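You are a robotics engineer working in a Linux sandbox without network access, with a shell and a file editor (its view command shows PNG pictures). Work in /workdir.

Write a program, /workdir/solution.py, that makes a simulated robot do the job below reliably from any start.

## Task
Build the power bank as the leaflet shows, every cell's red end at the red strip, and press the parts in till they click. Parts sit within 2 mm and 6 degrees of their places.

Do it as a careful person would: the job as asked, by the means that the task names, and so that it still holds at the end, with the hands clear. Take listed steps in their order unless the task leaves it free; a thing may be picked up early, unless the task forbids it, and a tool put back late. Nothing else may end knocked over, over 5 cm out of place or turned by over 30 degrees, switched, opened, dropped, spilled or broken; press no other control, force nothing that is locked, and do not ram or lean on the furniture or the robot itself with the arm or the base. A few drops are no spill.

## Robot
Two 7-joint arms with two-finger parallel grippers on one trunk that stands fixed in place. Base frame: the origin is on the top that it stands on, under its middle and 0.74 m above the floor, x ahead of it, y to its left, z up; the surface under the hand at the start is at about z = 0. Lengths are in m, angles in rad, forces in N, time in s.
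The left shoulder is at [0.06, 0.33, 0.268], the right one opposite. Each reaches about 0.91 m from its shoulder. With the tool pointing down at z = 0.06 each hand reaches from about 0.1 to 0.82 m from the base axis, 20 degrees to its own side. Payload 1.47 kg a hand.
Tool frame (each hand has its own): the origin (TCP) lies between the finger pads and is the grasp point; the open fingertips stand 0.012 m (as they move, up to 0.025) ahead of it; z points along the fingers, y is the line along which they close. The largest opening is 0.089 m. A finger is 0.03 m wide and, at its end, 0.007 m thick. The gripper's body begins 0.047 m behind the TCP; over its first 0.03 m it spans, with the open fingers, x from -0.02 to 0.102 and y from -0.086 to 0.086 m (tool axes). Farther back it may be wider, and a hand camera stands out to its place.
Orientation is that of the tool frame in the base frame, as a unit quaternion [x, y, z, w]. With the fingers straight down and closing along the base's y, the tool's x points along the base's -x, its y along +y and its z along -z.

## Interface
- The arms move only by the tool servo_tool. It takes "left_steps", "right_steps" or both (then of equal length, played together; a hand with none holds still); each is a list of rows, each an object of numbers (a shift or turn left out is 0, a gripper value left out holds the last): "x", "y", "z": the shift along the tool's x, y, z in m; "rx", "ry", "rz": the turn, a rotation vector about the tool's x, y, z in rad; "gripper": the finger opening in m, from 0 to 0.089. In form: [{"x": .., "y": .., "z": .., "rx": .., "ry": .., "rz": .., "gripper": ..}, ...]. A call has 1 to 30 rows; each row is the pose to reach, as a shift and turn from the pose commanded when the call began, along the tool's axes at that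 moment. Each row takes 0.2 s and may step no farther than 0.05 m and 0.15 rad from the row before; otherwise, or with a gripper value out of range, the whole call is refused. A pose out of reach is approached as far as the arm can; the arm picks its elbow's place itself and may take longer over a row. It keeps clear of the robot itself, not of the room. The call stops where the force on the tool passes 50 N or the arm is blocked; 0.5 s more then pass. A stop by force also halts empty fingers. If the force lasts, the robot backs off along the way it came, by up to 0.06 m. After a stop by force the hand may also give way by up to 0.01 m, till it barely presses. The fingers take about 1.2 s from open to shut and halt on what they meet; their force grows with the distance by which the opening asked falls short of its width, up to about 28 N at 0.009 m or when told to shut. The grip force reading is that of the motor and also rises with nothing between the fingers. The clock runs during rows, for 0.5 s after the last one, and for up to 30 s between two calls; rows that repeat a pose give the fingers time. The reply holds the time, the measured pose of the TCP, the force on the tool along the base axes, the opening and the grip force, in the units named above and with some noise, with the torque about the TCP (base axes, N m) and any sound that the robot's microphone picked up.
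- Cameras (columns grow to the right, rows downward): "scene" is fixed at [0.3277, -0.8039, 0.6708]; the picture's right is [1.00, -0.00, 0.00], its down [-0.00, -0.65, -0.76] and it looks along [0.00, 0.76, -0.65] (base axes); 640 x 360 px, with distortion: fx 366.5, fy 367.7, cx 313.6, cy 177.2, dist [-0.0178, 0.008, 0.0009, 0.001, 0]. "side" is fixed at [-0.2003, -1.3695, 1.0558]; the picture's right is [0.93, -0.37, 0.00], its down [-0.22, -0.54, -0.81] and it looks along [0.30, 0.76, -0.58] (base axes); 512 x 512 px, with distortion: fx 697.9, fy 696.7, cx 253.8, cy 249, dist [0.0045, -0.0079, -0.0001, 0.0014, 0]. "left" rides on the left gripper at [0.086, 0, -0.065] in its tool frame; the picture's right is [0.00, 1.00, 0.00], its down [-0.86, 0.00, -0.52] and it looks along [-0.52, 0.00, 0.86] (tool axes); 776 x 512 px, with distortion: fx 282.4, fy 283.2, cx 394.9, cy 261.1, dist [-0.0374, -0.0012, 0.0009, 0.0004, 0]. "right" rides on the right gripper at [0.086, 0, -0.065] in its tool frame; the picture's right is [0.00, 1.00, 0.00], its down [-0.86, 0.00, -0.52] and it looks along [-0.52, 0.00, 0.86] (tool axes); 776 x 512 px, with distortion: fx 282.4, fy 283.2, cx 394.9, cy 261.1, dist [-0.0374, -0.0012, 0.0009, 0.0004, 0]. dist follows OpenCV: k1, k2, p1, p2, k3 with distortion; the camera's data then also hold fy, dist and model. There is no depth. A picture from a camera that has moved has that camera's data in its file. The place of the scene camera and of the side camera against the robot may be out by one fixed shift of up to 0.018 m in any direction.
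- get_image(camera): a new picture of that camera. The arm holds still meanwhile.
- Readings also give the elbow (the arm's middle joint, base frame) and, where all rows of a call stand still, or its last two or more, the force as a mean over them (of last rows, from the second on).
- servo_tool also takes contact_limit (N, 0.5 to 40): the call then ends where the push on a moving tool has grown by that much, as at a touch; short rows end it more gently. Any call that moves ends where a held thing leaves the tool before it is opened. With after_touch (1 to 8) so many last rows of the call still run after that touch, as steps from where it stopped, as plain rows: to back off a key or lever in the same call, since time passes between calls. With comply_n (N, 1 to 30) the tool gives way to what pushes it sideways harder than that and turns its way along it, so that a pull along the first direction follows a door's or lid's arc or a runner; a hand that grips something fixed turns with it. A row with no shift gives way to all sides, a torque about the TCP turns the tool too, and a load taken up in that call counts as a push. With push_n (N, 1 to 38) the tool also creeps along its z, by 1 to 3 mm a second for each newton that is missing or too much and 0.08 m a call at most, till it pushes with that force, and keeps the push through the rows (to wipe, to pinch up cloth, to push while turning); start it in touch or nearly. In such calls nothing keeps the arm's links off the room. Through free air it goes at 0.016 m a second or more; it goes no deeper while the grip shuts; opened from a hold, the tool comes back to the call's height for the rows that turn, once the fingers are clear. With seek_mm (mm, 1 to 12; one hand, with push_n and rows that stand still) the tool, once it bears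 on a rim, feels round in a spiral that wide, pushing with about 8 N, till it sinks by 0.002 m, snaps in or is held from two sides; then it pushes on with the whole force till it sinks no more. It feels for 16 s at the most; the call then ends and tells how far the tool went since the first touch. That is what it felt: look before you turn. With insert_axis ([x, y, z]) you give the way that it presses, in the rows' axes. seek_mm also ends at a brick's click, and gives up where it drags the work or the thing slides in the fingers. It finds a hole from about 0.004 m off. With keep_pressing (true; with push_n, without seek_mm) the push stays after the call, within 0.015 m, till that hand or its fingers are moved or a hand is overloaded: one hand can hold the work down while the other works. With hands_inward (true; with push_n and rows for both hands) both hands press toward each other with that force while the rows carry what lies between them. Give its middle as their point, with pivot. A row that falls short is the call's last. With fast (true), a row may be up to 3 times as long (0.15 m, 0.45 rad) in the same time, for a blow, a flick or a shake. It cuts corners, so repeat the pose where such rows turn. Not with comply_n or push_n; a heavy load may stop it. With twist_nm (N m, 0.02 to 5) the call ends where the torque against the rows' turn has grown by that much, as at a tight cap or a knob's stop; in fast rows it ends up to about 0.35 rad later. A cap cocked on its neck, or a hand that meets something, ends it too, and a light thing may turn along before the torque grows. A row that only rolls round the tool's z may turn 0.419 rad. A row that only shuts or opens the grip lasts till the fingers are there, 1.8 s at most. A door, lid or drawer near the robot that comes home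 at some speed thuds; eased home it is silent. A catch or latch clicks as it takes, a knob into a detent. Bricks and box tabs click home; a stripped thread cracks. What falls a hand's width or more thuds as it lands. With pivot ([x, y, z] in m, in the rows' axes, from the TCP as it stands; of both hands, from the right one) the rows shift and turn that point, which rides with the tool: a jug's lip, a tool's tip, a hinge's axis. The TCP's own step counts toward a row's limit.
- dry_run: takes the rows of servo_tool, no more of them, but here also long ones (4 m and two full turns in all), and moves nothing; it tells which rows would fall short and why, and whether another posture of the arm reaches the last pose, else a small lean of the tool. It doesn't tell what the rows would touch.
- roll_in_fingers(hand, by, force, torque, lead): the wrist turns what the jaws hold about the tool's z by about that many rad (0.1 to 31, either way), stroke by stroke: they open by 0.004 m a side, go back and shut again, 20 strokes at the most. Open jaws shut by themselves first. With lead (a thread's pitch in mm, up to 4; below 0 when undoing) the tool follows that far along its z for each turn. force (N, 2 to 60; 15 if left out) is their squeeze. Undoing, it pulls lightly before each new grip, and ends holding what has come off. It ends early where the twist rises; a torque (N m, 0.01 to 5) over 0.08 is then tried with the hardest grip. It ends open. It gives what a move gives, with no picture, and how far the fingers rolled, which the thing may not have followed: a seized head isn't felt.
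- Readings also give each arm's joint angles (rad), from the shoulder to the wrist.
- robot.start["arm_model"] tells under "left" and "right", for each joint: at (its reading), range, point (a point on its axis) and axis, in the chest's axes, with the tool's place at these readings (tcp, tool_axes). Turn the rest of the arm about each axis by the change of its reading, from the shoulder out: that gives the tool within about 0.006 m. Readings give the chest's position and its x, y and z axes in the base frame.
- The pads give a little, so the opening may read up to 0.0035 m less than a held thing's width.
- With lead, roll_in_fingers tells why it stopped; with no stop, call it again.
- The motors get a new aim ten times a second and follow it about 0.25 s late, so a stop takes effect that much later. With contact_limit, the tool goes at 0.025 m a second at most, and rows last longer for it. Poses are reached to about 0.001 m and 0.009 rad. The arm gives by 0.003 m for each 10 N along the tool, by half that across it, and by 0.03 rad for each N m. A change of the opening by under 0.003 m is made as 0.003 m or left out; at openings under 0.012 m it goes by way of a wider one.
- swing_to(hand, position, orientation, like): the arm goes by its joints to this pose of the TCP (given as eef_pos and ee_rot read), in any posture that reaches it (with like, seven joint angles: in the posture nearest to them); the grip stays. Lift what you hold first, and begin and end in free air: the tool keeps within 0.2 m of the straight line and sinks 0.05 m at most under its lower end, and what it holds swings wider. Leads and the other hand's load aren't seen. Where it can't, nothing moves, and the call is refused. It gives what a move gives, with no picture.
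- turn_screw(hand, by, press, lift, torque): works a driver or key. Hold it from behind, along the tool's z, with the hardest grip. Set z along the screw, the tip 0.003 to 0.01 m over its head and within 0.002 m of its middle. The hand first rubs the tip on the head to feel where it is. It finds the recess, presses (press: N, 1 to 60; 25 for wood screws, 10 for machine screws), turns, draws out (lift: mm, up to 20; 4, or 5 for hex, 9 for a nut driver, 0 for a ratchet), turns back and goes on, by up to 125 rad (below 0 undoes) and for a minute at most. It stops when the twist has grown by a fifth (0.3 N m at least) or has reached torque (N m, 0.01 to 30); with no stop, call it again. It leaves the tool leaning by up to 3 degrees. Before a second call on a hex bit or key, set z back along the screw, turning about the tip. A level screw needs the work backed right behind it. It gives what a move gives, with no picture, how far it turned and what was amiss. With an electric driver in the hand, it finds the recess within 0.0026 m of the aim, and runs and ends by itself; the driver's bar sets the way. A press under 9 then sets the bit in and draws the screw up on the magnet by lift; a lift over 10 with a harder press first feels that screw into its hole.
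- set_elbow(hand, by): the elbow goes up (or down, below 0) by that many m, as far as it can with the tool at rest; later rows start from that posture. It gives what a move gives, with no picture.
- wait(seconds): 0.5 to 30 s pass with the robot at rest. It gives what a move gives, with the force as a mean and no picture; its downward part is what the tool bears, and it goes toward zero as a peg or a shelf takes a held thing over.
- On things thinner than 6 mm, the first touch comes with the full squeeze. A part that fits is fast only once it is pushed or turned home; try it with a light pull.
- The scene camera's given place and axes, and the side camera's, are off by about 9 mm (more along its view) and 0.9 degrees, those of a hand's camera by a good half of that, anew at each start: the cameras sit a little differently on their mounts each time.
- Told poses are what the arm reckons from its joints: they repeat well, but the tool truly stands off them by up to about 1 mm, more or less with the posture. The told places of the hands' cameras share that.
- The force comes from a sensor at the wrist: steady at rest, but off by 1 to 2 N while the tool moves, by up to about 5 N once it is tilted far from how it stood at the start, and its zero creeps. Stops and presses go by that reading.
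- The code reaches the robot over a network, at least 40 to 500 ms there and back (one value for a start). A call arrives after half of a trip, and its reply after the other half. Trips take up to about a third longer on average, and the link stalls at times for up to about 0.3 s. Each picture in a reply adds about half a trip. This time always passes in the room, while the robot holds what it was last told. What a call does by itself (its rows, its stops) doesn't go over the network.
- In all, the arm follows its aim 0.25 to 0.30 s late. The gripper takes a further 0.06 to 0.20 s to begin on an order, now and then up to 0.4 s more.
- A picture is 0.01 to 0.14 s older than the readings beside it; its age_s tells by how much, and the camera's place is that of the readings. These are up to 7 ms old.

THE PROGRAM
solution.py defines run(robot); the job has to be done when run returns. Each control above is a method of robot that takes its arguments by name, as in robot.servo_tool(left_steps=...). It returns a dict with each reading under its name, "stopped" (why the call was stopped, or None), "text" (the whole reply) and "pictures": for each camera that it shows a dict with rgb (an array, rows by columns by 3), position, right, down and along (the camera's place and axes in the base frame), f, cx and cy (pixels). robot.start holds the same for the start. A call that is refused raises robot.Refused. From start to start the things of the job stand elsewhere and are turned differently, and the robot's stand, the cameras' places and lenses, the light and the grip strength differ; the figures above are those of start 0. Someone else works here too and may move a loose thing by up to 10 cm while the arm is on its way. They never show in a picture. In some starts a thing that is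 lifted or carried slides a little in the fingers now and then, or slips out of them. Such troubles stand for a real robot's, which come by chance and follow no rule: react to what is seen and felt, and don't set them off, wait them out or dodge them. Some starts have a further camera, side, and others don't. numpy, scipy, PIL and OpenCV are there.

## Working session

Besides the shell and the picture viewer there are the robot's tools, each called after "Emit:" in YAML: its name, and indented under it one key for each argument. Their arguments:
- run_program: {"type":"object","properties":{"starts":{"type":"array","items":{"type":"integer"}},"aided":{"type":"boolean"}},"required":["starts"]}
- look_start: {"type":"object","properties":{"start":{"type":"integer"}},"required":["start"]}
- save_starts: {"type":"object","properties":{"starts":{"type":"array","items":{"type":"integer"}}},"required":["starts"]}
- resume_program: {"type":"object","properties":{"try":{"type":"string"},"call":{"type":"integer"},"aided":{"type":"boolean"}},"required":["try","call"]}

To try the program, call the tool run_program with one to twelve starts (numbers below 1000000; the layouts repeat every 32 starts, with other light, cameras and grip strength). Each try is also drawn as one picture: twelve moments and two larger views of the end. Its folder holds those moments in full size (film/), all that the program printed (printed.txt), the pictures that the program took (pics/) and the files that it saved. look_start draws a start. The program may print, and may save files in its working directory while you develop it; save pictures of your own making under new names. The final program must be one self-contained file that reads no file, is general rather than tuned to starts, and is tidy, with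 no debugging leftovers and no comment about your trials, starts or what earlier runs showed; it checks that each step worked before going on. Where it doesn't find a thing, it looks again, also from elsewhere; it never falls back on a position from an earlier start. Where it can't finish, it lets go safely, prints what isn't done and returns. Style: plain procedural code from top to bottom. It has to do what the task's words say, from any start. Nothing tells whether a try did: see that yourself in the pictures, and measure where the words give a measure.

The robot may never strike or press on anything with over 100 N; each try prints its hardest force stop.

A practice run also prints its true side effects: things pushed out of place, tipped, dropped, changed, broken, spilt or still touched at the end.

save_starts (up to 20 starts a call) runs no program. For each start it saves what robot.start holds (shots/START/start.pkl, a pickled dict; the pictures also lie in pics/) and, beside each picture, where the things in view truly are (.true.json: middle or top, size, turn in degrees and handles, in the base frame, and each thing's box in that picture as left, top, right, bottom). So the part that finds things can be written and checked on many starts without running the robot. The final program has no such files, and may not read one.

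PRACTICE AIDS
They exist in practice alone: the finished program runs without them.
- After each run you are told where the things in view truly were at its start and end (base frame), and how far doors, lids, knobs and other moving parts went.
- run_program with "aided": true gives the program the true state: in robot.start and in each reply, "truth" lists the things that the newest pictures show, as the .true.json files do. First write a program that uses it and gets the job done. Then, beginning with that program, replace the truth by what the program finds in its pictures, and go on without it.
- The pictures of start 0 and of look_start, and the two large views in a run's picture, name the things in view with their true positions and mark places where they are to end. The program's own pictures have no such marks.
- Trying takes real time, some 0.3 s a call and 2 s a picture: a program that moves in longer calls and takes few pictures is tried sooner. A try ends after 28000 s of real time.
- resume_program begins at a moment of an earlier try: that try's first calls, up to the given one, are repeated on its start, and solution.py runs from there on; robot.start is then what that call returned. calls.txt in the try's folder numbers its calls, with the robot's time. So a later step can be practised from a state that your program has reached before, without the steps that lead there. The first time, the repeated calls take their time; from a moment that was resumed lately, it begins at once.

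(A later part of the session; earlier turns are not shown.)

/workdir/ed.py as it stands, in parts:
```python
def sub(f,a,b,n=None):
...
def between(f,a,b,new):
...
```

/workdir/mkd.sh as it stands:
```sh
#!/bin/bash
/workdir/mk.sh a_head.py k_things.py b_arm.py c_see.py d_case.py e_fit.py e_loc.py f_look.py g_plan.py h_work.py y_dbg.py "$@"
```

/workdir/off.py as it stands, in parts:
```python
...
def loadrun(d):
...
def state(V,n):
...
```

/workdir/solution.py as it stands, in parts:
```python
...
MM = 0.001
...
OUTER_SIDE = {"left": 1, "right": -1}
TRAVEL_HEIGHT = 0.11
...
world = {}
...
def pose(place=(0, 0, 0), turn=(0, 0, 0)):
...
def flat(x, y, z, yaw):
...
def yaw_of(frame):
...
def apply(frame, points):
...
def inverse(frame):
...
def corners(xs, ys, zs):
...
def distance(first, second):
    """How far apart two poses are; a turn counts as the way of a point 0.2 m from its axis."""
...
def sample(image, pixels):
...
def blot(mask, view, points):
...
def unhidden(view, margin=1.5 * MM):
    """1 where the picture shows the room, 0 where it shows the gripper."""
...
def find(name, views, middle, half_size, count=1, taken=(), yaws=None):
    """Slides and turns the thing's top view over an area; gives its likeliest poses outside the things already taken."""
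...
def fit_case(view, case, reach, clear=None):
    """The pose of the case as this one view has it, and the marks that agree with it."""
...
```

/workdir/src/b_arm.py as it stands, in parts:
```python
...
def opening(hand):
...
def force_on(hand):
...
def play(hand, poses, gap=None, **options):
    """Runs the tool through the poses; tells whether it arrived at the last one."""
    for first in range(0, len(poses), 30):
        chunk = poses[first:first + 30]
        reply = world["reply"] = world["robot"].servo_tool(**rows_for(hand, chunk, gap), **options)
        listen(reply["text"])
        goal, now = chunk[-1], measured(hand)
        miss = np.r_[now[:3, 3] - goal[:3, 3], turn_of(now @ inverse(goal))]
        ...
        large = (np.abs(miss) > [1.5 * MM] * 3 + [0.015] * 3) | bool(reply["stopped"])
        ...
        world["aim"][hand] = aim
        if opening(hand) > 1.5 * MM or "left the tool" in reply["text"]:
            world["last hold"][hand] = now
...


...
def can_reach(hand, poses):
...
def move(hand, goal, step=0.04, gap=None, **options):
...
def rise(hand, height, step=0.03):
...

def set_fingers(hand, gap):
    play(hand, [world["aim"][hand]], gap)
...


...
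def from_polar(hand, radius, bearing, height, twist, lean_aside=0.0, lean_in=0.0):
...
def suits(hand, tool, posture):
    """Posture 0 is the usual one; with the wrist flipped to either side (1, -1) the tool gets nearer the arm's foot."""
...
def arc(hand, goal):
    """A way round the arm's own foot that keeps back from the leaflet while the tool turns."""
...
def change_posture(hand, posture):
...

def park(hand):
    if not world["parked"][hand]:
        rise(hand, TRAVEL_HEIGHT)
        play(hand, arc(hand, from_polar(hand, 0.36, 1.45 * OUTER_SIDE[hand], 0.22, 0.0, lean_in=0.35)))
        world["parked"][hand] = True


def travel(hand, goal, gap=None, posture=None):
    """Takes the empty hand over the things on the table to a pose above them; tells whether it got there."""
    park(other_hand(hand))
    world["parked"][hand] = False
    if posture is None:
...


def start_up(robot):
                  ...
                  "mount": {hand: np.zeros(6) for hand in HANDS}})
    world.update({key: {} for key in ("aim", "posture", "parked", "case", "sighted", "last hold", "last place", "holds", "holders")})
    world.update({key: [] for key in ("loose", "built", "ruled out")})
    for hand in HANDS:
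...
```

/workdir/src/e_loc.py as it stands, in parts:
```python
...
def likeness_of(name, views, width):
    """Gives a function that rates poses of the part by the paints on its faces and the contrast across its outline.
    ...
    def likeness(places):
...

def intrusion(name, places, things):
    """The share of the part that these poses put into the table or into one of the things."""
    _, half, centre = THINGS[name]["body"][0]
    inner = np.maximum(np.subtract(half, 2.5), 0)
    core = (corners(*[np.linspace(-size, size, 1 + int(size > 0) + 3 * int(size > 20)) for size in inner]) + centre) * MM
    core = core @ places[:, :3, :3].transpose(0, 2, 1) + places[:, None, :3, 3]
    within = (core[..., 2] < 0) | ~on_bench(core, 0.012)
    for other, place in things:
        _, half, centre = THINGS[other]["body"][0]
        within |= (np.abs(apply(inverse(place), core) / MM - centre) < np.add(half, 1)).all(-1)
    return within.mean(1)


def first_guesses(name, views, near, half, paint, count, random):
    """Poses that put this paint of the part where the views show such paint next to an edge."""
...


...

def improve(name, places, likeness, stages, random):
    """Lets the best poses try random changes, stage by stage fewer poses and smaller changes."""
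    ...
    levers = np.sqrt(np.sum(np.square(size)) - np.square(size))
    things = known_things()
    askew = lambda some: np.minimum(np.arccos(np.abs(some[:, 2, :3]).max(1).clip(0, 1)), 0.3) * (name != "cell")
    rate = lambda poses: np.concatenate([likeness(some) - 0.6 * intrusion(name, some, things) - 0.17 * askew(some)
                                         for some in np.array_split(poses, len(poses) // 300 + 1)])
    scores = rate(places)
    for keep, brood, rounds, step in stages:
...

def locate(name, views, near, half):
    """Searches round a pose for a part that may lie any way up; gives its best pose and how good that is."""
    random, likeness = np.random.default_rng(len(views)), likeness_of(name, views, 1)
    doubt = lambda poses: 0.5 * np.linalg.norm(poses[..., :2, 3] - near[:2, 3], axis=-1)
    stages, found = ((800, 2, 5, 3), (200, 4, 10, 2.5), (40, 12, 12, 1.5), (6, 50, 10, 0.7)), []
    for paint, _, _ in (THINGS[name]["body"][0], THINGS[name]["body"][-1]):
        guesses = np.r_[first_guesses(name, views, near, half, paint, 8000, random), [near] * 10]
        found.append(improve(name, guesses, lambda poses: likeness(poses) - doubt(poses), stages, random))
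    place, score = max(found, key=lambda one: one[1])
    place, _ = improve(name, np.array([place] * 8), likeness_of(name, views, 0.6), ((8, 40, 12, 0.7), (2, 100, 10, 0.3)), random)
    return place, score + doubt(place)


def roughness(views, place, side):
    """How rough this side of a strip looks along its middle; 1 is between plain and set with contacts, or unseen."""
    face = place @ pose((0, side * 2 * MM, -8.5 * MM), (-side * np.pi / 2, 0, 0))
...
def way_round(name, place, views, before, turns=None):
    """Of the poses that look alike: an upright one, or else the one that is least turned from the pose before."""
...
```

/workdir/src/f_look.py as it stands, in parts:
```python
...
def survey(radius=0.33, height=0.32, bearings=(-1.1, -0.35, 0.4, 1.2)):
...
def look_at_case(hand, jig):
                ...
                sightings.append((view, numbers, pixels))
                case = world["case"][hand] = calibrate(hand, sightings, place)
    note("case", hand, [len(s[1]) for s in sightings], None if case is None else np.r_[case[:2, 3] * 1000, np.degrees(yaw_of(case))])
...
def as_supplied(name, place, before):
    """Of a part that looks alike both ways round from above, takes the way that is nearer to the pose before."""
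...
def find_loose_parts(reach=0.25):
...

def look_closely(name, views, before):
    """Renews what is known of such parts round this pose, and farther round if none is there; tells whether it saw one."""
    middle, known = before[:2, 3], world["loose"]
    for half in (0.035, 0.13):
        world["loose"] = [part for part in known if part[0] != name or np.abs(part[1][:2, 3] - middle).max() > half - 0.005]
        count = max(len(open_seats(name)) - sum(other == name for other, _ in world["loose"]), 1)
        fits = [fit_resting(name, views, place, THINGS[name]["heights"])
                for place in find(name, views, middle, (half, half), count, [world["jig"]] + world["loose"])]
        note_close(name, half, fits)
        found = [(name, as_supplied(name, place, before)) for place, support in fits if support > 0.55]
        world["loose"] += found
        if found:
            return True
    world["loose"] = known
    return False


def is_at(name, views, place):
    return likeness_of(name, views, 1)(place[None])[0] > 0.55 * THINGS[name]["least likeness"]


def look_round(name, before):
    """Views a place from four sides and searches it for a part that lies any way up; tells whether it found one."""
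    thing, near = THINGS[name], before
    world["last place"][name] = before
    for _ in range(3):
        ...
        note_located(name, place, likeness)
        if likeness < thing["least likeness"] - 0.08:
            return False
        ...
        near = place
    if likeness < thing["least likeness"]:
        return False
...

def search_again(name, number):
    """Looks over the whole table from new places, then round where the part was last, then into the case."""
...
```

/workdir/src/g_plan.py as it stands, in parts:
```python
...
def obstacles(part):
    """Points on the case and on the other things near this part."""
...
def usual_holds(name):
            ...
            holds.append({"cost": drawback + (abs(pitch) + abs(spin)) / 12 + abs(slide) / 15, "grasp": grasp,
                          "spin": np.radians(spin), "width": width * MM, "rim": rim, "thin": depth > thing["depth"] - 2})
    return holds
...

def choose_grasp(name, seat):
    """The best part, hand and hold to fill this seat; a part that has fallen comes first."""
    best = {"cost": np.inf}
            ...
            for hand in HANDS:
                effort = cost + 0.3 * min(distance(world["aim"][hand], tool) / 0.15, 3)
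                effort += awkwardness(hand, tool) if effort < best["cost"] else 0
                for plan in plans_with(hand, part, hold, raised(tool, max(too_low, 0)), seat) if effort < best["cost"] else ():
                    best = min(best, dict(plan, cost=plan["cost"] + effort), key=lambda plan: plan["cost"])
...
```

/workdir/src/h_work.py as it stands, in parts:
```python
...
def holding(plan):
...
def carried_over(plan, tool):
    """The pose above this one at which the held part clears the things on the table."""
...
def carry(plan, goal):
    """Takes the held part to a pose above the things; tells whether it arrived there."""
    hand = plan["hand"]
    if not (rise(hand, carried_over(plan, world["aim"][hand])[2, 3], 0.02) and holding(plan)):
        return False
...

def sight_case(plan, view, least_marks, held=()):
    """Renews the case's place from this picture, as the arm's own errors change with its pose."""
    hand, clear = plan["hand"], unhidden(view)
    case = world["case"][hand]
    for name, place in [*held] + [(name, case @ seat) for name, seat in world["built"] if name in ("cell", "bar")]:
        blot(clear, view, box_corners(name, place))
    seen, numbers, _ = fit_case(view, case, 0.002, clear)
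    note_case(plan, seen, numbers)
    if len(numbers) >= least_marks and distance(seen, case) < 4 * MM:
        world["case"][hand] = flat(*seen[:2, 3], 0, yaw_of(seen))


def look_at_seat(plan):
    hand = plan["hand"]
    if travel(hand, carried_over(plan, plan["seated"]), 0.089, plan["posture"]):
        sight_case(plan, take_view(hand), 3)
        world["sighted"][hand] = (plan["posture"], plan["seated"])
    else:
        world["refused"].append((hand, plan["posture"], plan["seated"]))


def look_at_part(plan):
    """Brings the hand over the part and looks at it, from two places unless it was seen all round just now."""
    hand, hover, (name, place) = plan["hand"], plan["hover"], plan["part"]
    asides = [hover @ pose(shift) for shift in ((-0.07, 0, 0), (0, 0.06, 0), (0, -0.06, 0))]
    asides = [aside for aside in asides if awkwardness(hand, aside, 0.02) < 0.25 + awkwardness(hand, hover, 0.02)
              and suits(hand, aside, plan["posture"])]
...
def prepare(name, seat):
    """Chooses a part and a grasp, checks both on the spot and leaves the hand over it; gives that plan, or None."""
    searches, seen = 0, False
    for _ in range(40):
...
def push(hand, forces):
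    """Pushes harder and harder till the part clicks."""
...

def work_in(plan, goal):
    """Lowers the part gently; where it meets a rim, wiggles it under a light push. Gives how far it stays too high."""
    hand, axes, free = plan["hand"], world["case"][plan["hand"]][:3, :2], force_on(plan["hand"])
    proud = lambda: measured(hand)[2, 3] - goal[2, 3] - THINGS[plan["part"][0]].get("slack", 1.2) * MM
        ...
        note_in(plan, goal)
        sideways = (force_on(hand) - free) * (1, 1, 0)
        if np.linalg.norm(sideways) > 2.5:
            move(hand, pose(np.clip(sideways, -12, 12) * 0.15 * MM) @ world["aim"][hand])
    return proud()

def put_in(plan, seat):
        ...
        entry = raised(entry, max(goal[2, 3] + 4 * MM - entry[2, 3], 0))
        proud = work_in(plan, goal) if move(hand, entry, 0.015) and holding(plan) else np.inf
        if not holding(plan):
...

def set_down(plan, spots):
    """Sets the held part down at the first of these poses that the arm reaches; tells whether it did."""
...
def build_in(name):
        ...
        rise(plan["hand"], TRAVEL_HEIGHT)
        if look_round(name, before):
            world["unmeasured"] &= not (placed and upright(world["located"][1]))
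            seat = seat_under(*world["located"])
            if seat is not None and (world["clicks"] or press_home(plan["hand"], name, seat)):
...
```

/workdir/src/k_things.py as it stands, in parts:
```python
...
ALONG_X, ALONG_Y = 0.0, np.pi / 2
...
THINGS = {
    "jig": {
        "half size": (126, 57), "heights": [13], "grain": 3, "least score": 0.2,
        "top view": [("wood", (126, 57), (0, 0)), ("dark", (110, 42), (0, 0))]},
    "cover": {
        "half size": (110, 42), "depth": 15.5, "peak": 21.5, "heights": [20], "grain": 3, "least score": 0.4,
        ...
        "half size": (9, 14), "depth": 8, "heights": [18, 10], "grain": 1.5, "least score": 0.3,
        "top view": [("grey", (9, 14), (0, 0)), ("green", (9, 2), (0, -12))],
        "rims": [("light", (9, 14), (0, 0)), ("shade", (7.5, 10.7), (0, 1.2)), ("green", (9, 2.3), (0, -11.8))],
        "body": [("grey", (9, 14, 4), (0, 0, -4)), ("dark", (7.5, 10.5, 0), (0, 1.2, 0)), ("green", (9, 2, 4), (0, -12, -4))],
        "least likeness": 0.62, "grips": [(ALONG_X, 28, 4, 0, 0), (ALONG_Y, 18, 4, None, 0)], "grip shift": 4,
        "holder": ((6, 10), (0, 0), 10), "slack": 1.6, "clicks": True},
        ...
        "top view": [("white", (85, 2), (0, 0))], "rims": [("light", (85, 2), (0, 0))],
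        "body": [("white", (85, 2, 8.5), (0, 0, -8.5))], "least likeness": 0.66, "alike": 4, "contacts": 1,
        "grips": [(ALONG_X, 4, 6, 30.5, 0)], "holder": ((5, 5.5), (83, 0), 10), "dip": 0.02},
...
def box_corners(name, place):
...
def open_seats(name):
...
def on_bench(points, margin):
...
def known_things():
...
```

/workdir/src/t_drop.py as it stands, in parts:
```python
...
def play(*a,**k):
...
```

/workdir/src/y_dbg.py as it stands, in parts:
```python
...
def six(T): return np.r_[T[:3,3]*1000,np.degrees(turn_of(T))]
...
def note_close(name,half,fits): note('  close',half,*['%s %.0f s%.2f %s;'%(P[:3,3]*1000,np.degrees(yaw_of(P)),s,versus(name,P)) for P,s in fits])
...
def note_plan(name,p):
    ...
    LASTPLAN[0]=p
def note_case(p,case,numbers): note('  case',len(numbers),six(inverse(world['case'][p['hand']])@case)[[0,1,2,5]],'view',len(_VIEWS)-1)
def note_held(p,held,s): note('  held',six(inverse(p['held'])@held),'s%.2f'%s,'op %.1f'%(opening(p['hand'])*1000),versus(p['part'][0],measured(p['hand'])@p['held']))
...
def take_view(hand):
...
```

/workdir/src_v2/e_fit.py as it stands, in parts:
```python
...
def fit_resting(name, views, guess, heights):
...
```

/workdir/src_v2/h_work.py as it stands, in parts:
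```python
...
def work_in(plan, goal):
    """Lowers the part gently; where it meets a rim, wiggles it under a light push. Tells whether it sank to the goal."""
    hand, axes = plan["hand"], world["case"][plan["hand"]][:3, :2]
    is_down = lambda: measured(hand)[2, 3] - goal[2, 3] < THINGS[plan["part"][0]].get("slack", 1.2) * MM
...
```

View /workdir/v/m1.png

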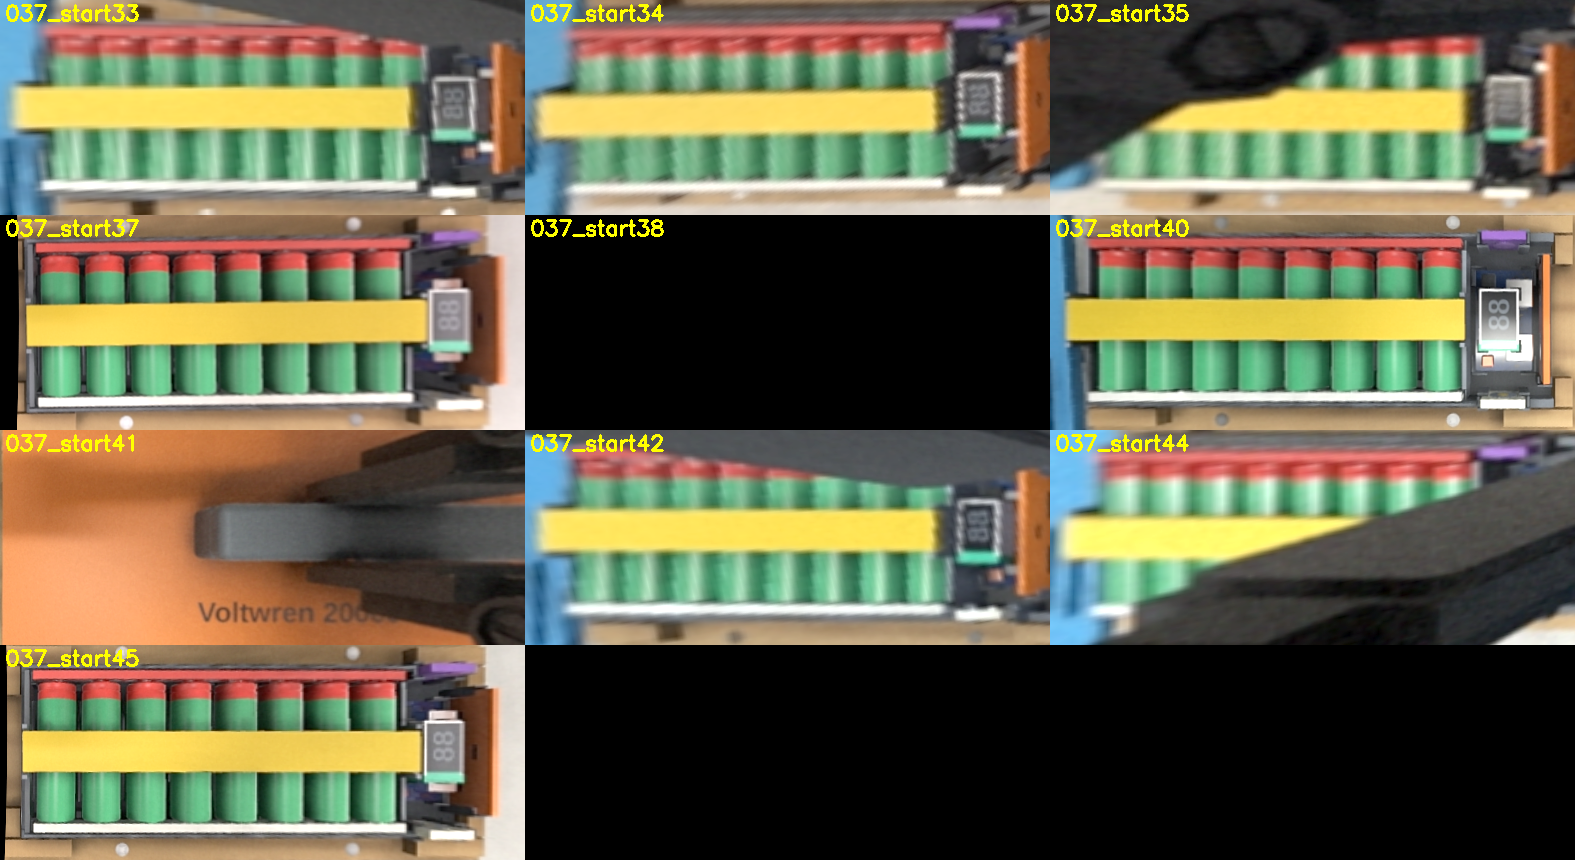

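```bash
cd /workdir; cat > e2.py <<'EOF'
from ed import *
sub('k_things.py','''[("grey", (9, 14), (0, 0)), ("green", (9, 2), (0, -12))],''','''[("grey", (9, 14), (0, 0)), ("dark", (7.5, 10.5), (0, 1.2)), ("green", (9, 2), (0, -12))],''')
sub('k_things.py','(ALONG_X, 28, 4, 0, 0), (ALONG_Y, 18, 4, None, 0)','(ALONG_X, 28, 4.8, 0, 0), (ALONG_Y, 18, 4.8, None, 0)')
sub('b_arm.py','''        if opening(hand) > 1.5 * MM or "left the tool" in reply["text"]:''','''        if (opening(hand) > 1.5 * MM and reply[hand + "_gripper_force"] > 5) or "left the tool" in reply["text"]:''')
between('b_arm.py','def park','def travel','''def park(hand):
    if not world["parked"][hand]:
        rest = from_polar(hand, 0.36, 1.45 * OUTER_SIDE[hand], 0.22, 0.0, lean_in=0.35)
        rise(hand, TRAVEL_HEIGHT)
        if not can_reach(hand, arc(hand, rest)):
            change_posture(hand, 0)
        play(hand, arc(hand, rest))
        world["parked"][hand] = True


''')
sub('b_arm.py','''"parked", "case", "sighted"''','''"parked", "case", "mean case", "sighted"''')
sub('b_arm.py','''def set_fingers''','''def give_way(hand, free, bearable):
    """Moves a little aside if the tool leans on something sideways; free is its force reading in the air."""
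    sideways = (force_on(hand) - free) * (1, 1, 0)
    load = np.linalg.norm(sideways)
    if load > bearable:
        move(hand, pose(sideways / load * np.clip(0.15 * load, 0.7, 1.8) * MM) @ world["aim"][hand])


def set_fingers''')
sub('f_look.py','''case = world["case"][hand] = calibrate''','''case = world["case"][hand] = world["mean case"][hand] = calibrate''')
between('f_look.py','def search_again',None,'''def searches(name):
    """Looks for a part again: over the whole table from new places, round where it was last, in the case. Pauses at each find."""
    before = world["last place"].get(name, world["jig"][1])
    for number, (radius, height) in enumerate(((0.33, 0.32), (0.30, 0.22), (0.38, 0.26))):
        survey(radius, height)
        for _ in range(2):
            find_loose_parts(0.25 + 0.03 * number)
            yield True
        spots = [pose((0.1 * number * np.cos(turn), 0.1 * number * np.sin(turn), 0)) @ before for turn in (0, 2.1, -2.1)]
        for spot in spots[:3 if number else 1] + [world["jig"][1]]:
            if look_round(name, spot):
                yield True
''')
between('e_loc.py','def first_guesses','def first_guesses','')
sub('e_loc.py','''def intrusion(name, places, things):
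    """The share of the part that these poses put into the table or into one of the things."""
    _, half, centre = THINGS[name]["body"][0]
    inner = np.maximum(np.subtract(half, 2.5), 0)
    core = (corners(*[np.linspace(-size, size, 1 + int(size > 0) + 3 * int(size > 20)) for size in inner]) + centre) * MM
    core = core @ places[:, :3, :3].transpose(0, 2, 1) + places[:, None, :3, 3]
    within = (core[..., 2] < 0) | ~on_bench(core, 0.012)
    for other, place in things:
        _, half, centre = THINGS[other]["body"][0]
        within |= (np.abs(apply(inverse(place), core) / MM - centre) < np.add(half, 1)).all(-1)
    return within.mean(1)
''','''def doubt_of(name, near):
    """Gives a function that tells how unlikely poses are: inside the table or another thing, in mid-air, or askew."""
    _, half, centre = THINGS[name]["body"][0]
    inner, things, step = np.maximum(np.subtract(half, 2.5), 0), known_things(), 0.004
    core = (corners(*[np.linspace(-size, size, 1 + int(size > 0) + 3 * int(size > 20)) for size in inner]) + centre) * MM
    on_map = lambda points: np.clip((points[..., :2] - near[:2, 3]) / step + 50, 0, 100)
    tops, others = np.zeros((101, 101), np.float32), obstacles((name, near))
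    np.maximum.at(tops, tuple(np.round(on_map(others)).astype(int).T[::-1]), others[:, 2])
    tops = cv2.dilate(tops, np.ones((5, 5)))

    def doubt(places):
        points = core @ places[:, :3, :3].transpose(0, 2, 1) + places[:, None, :3, 3]
        within = (points[..., 2] < 0) | ~on_bench(points, 0.012)
        for other, place in things:
            _, size, middle = THINGS[other]["body"][0]
            within |= (np.abs(apply(inverse(place), points) / MM - middle) < np.add(size, 1)).all(-1)
        afloat = np.clip((points[..., 2] - sample(tops, on_map(points))).min(1) - 0.008, 0, 0.015)
        askew = np.minimum(np.arccos(np.abs(places[:, 2, :3]).max(1).clip(0, 1)), 0.3) * (name != "cell")
        return 0.6 * within.mean(1) + 5 * afloat + 0.17 * askew

    return doubt
''')
sub('e_loc.py','''def improve(name, places, likeness, stages, random):''','''def improve(name, places, merit, stages, random):''')
sub('e_loc.py','''    things = known_things()
    askew = lambda some: np.minimum(np.arccos(np.abs(some[:, 2, :3]).max(1).clip(0, 1)), 0.3) * (name != "cell")
    rate = lambda poses: np.concatenate([likeness(some) - 0.6 * intrusion(name, some, things) - 0.17 * askew(some)
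                                         for some in np.array_split(poses, len(poses) // 300 + 1)])
''','''    rate = lambda poses: np.concatenate([merit(some) for some in np.array_split(poses, len(poses) // 300 + 1)])
''')
between('e_loc.py','def locate','def roughness','''def locate(name, views, near, half):
    """Searches round a pose for a part that may lie any way up; gives its best pose and how good that is."""
    random, doubt = np.random.default_rng(len(views)), doubt_of(name, near)
    coarse, fine = likeness_of(name, views, 1), likeness_of(name, views, 0.6)
    way = lambda poses: 0.5 * np.linalg.norm(poses[..., :2, 3] - near[:2, 3], axis=-1)
    stages, found = ((800, 2, 5, 3), (200, 4, 10, 2.5), (40, 12, 12, 1.5), (6, 50, 10, 0.7)), []
    for paint, _, _ in (THINGS[name]["body"][0], THINGS[name]["body"][-1]):
        guesses = np.r_[first_guesses(name, views, near, half, paint, 8000, random), [near] * 10]
        found.append(improve(name, guesses, lambda poses: coarse(poses) - doubt(poses) - way(poses), stages, random))
    place, score = max(found, key=lambda one: one[1])
    stages = ((8, 40, 12, 0.7), (2, 100, 10, 0.3))
    return improve(name, np.array([place] * 8), lambda poses: fine(poses) - doubt(poses), stages, random)[0], score + way(place)


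''')
sub('g_plan.py','''"width": width * MM, "rim": rim, "thin"''','''"width": width * MM, "rim": None if pitch and rim == 0 else rim,
                          "thin"''')
sub('g_plan.py','''def choose_grasp(name, seat):
    """The best part, hand and hold to fill this seat; a part that has fallen comes first."""''','''def choose_grasp(name, seat, earlier):
    """The best part, hand and hold to fill this seat; a part that has fallen comes first, then the earlier choice."""''')
sub('g_plan.py','''                effort = cost + 0.3 * min(distance(world["aim"][hand], tool) / 0.15, 3)
''','''                effort = cost + 0.3 * min(distance(world["aim"][hand], tool) / 0.15, 3)
                effort += earlier is not None and (hand != earlier["hand"] or distance(tool, earlier["tool"]) > 0.05)
''')
between('h_work.py','def sight_case','def look_at_part','''def sight_case(plan, view, least_marks, held=()):
    """Renews the case's place from this picture, as the arm's own errors change with its pose."""
    hand, clear = plan["hand"], unhidden(view)
    case = world["mean case"][hand]
    for name, place in [*held] + [(name, case @ seat) for name, seat in world["built"] if name in ("cell", "bar")]:
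        blot(clear, view, box_corners(name, place))
    seen, numbers, _ = fit_case(view, case, 0.002, clear)
    note_case(plan, seen, numbers)
    if len(numbers) >= least_marks and distance(seen, case) < 3.5 * MM and abs(yaw_of(inverse(case) @ seen)) < 0.007:
        world["case"][hand] = flat(*seen[:2, 3], 0, yaw_of(seen))


def look_at_seat(plan):
    """Views the case with the hand turned as it will be at the seat, and with its camera over the marks in the bays."""
    hand, over = plan["hand"], carried_over(plan, plan["seated"])
    case = world["case"][hand] = world["mean case"][hand]
    beyond = max(apply(inverse(case) @ over, (0.086, 0, 0))[0] - 0.06, 0)
    spots = [spot for spot in (pose(-beyond * case[:3, 0]) @ over, over) if suits(hand, spot, plan["posture"])]
    if any(travel(hand, spot, 0.089, plan["posture"]) for spot in spots):
        sight_case(plan, take_view(hand), 3)
        world["sighted"][hand] = (plan["posture"], plan["seated"])
    else:
        world["refused"].append((hand, plan["posture"], plan["seated"]))


''')
between('h_work.py','    searches, seen = 0, False','        hand = plan["hand"]\n        posture, sighted','''    searching, plan, seen = searches(name), None, False
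    for _ in range(60):
        plan = choose_grasp(name, seat, plan)
        note_plan(name, plan)
        if plan is None:
            seen = False
            if next(searching, False):
                continue
            return None
''')
sub('h_work.py','''def work_in(plan, goal):''','''def work_in(plan, goal, free):''')
sub('h_work.py','''    hand, axes, free = plan["hand"], world["case"][plan["hand"]][:3, :2], force_on(plan["hand"])''','''    hand, axes = plan["hand"], world["case"][plan["hand"]][:3, :2]''')
sub('h_work.py','''        sideways = (force_on(hand) - free) * (1, 1, 0)
        if np.linalg.norm(sideways) > 2.5:
            move(hand, pose(np.clip(sideways, -12, 12) * 0.15 * MM) @ world["aim"][hand])
''','''        give_way(hand, free, 2.5)
''')
between('h_work.py','        proud = work_in(plan, goal) if','def set_down','''        if not (move(hand, entry, 0.015) and holding(plan)):
            break
        free = force_on(hand)
        proud = work_in(plan, goal, free)
        if not holding(plan):
            break
        if hold["rim"] == 0 and proud < 1.5 * MM:
            push(hand, (16,) if proud < 0 else (16, 24))
        is_in = proud < 0 or world["clicks"] > 0
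        if is_in:
            set_fingers(hand, hold["width"] + (0.0045 if name in ("board", "display") else 0.01))
        for _ in range(3):
            give_way(hand, free, 1.2)
        rise(hand, entry[2, 3] + 0.012 * is_in, 0.008 if is_in else 0.003)
        if is_in:
            return True
    return False


''')
sub('y_dbg.py',"six(inverse(world['case'][p['hand']])@case)","six(inverse(world['mean case'][p['hand']])@case)")
EOF
python3 e2.py && ./mkd.sh t_drop.py && python3 undef.py; cat > t13.py <<'EOF'
from off import *
V=loadrun('runs/037_start43')
for n in (29,35,52):
  for z in (.017,.05):
    state(V,n);world['loose']=[p for p in world['loose'] if p[0]!='white strip'];views=V[n:n+4];t=time.time()
    near=flat(.3763,-.2814,z,np.radians(-90))
    P,s=locate('white strip',views,near,.16);P=way_round('white strip',P,views,near)
    print(n,'%.2f'%s,apply(P,(0,0,-.0085))*1000,np.round(P[2,:3],2),time.time()-t)
EOF
OMP_NUM_THREADS=1 python3 t13.py; grep -o '"[a-z_]*gripper_force"' -r runs/037_start43/solution.py | head -1; python3 -c "
import pickle;print([k for k in pickle.load(open('/workdir/shots/7/start.pkl','rb'))])"
```

```text
1796 ../solution.py
unused []
29 0.65 [ 376.  -284.4    9.4] [ 0.  -0.1  1. ] 6.525588750839233
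29 0.65 [ 375.9 -284.3    9.1] [ 0.  -0.1  1. ] 6.714255094528198
35 0.67 [ 376.3 -283.3   10.3] [ 0.  -0.1  1. ] 6.635433912277222
35 0.67 [ 376.3 -283.2   10.4] [ 0.  -0.1  1. ] 6.5654191970825195
52 0.66 [ 376.  -282.1    9.1] [-0.  -0.1  1. ] 6.625180721282959
52 0.66 [ 376.1 -283.1    9.5] [ 0.  -0.1  1. ] 6.789371728897095
['stopped', 'text', 'clock', 'left_eef_pos', 'left_ee_rot', 'left_wrist_force', 'left_ft_torque', 'left_opening', 'left_gripper_force', 'left_joint angles', 'left_elbow', 'right_eef_pos', 'right_ee_rot', 'right_wrist_force', 'right_ft_torque', 'right_opening', 'right_gripper_force', 'right_joint angles', 'right_elbow', 'chest position', 'chest axes', 'pictures', 'arm_model']
```

```bash
cd /workdir; cat > e2.py <<'EOF'
from ed import *
sub('k_things.py','"least likeness": 0.66, "alike": 4, "contacts": 1','"least likeness": 0.62, "alike": 4, "contacts": 1')
between('f_look.py','def look_closely','def is_at','''def look_closely(name, views, before):
    """Renews what is known of such parts round this pose, and farther round if none is there; tells whether it saw one."""
    middle, known = before[:2, 3], world["loose"]
    heights = {*THINGS[name]["heights"], *([THINGS[name]["depth"]] if name in world["put aside"] else [])}
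    for half in (0.035, 0.13):
        world["loose"] = [part for part in known if part[0] != name or np.abs(part[1][:2, 3] - middle).max() > half - 0.005]
        count = max(len(open_seats(name)) - sum(other == name for other, _ in world["loose"]), 1)
        places = find(name, views, middle, (half, half), count, [world["jig"]] + world["loose"])
        if name in world["put aside"] and name != "cell" and half < 0.1:
            places = [before]
        fits = [fit_resting(name, views, place, heights) for place in places]
        note_close(name, half, fits)
        found = [(name, as_supplied(name, place, before)) for place, support in fits if support > 0.55]
        world["loose"] += found
        if found:
            return True
    world["loose"] = known
    return False


''')
sub('f_look.py','''def look_round(name, before):''','''def look_round(name, before, lenience=0.0):''')
sub('f_look.py','''    thing, near = THINGS[name], before
''','''    thing, near, least = THINGS[name], before, THINGS[name]["least likeness"] - lenience
''')
sub('f_look.py','thing["least likeness"] - 0.08','least - 0.08')
sub('f_look.py','likeness < thing["least likeness"]:','likeness < least:')
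sub('f_look.py','if look_round(name, spot):','if look_round(name, spot, 0.03 * number):')
sub('b_arm.py','("loose", "built", "ruled out")','("loose", "built", "ruled out", "put aside")')
between('h_work.py','''        if look_round(name, before):
            world["unm''','            seat = seat_under','''        if placed:
            world["put aside"].append(name)
            world["loose"].append((name, flat(*before[:2, 3], THINGS[name]["depth"] * MM, yaw_of(before))))
        elif look_round(name, before):
''')
EOF
python3 e2.py && ./mkd.sh t_drop.py && python3 undef.py; sed -n '/^def build_in/,/^def press_again/p' src/h_work.py
```

```text
1801 ../solution.py
unused []
def build_in(name):
    """Puts such a part into an open seat and presses it home; gives that seat, or None."""
    world.update({"clicks": 0, "unmeasured": False, "refused": [], "missed": [], "ruled out": []})
    for _ in range(12):
        seat = open_seats(name)[0]
        plan = prepare(name, seat)
        if plan is None:
            return None
        forget(plan["part"])
        if "holder" in THINGS[name] and plan["part"] is not world["located"]:
            world["holders"].setdefault(name, flat(*plan["part"][1][:2, 3], 0, yaw_of(plan["part"][1])))
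        gripped, placed = close_on(plan), False
        if gripped and only_measured(plan):
            continue
        ready = gripped and lift(plan) and (from_above(plan["hold"]) or hand_over(plan))
        before = None if gripped else plan["part"][1]
        if ready and plan["direct"] and put_in(plan, seat):
            if world["clicks"] or press_home(plan["hand"], name, seat):
                return seat
            before = world["case"][plan["hand"]] @ seat
        elif gripped and opening(plan["hand"]) > 1.5 * MM:
            placed = put_aside(plan)
            if holding(plan):
                return None
        if before is None:
            before = world["last hold"][plan["hand"]] @ plan["held"]
        note("  look round", "placed" if placed else "LOST", before[:3, 3] * 1000)
        rise(plan["hand"], TRAVEL_HEIGHT)
        if placed:
            world["put aside"].append(name)
            world["loose"].append((name, flat(*before[:2, 3], THINGS[name]["depth"] * MM, yaw_of(before))))
        elif look_round(name, before):
            seat = seat_under(*world["located"])
            if seat is not None and (world["clicks"] or press_home(plan["hand"], name, seat)):
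                world["loose"].pop()
                return seat
    return None


def press_again():
```

```bash
cd /workdir; cat > e2.py <<'EOF'
from ed import *
sub('f_look.py','''    heights = {*THINGS[name]["heights"], *([THINGS[name]["depth"]] if name in world["put aside"] else [])}
''','')
between('f_look.py','        places = find(name, views, middle','        fits = [fit_resting(name, views, place, heights)','''        if name in world["put aside"] and name != "cell" and half < 0.1:
            places, heights = [before], [THINGS[name]["depth"]]
        else:
            places = find(name, views, middle, (half, half), count, [world["jig"]] + world["loose"])
            heights = THINGS[name]["heights"]
''')
EOF
python3 e2.py && ./mkd.sh t_drop.py && python3 undef.py
```

```text
1802 ../solution.py
unused []
```

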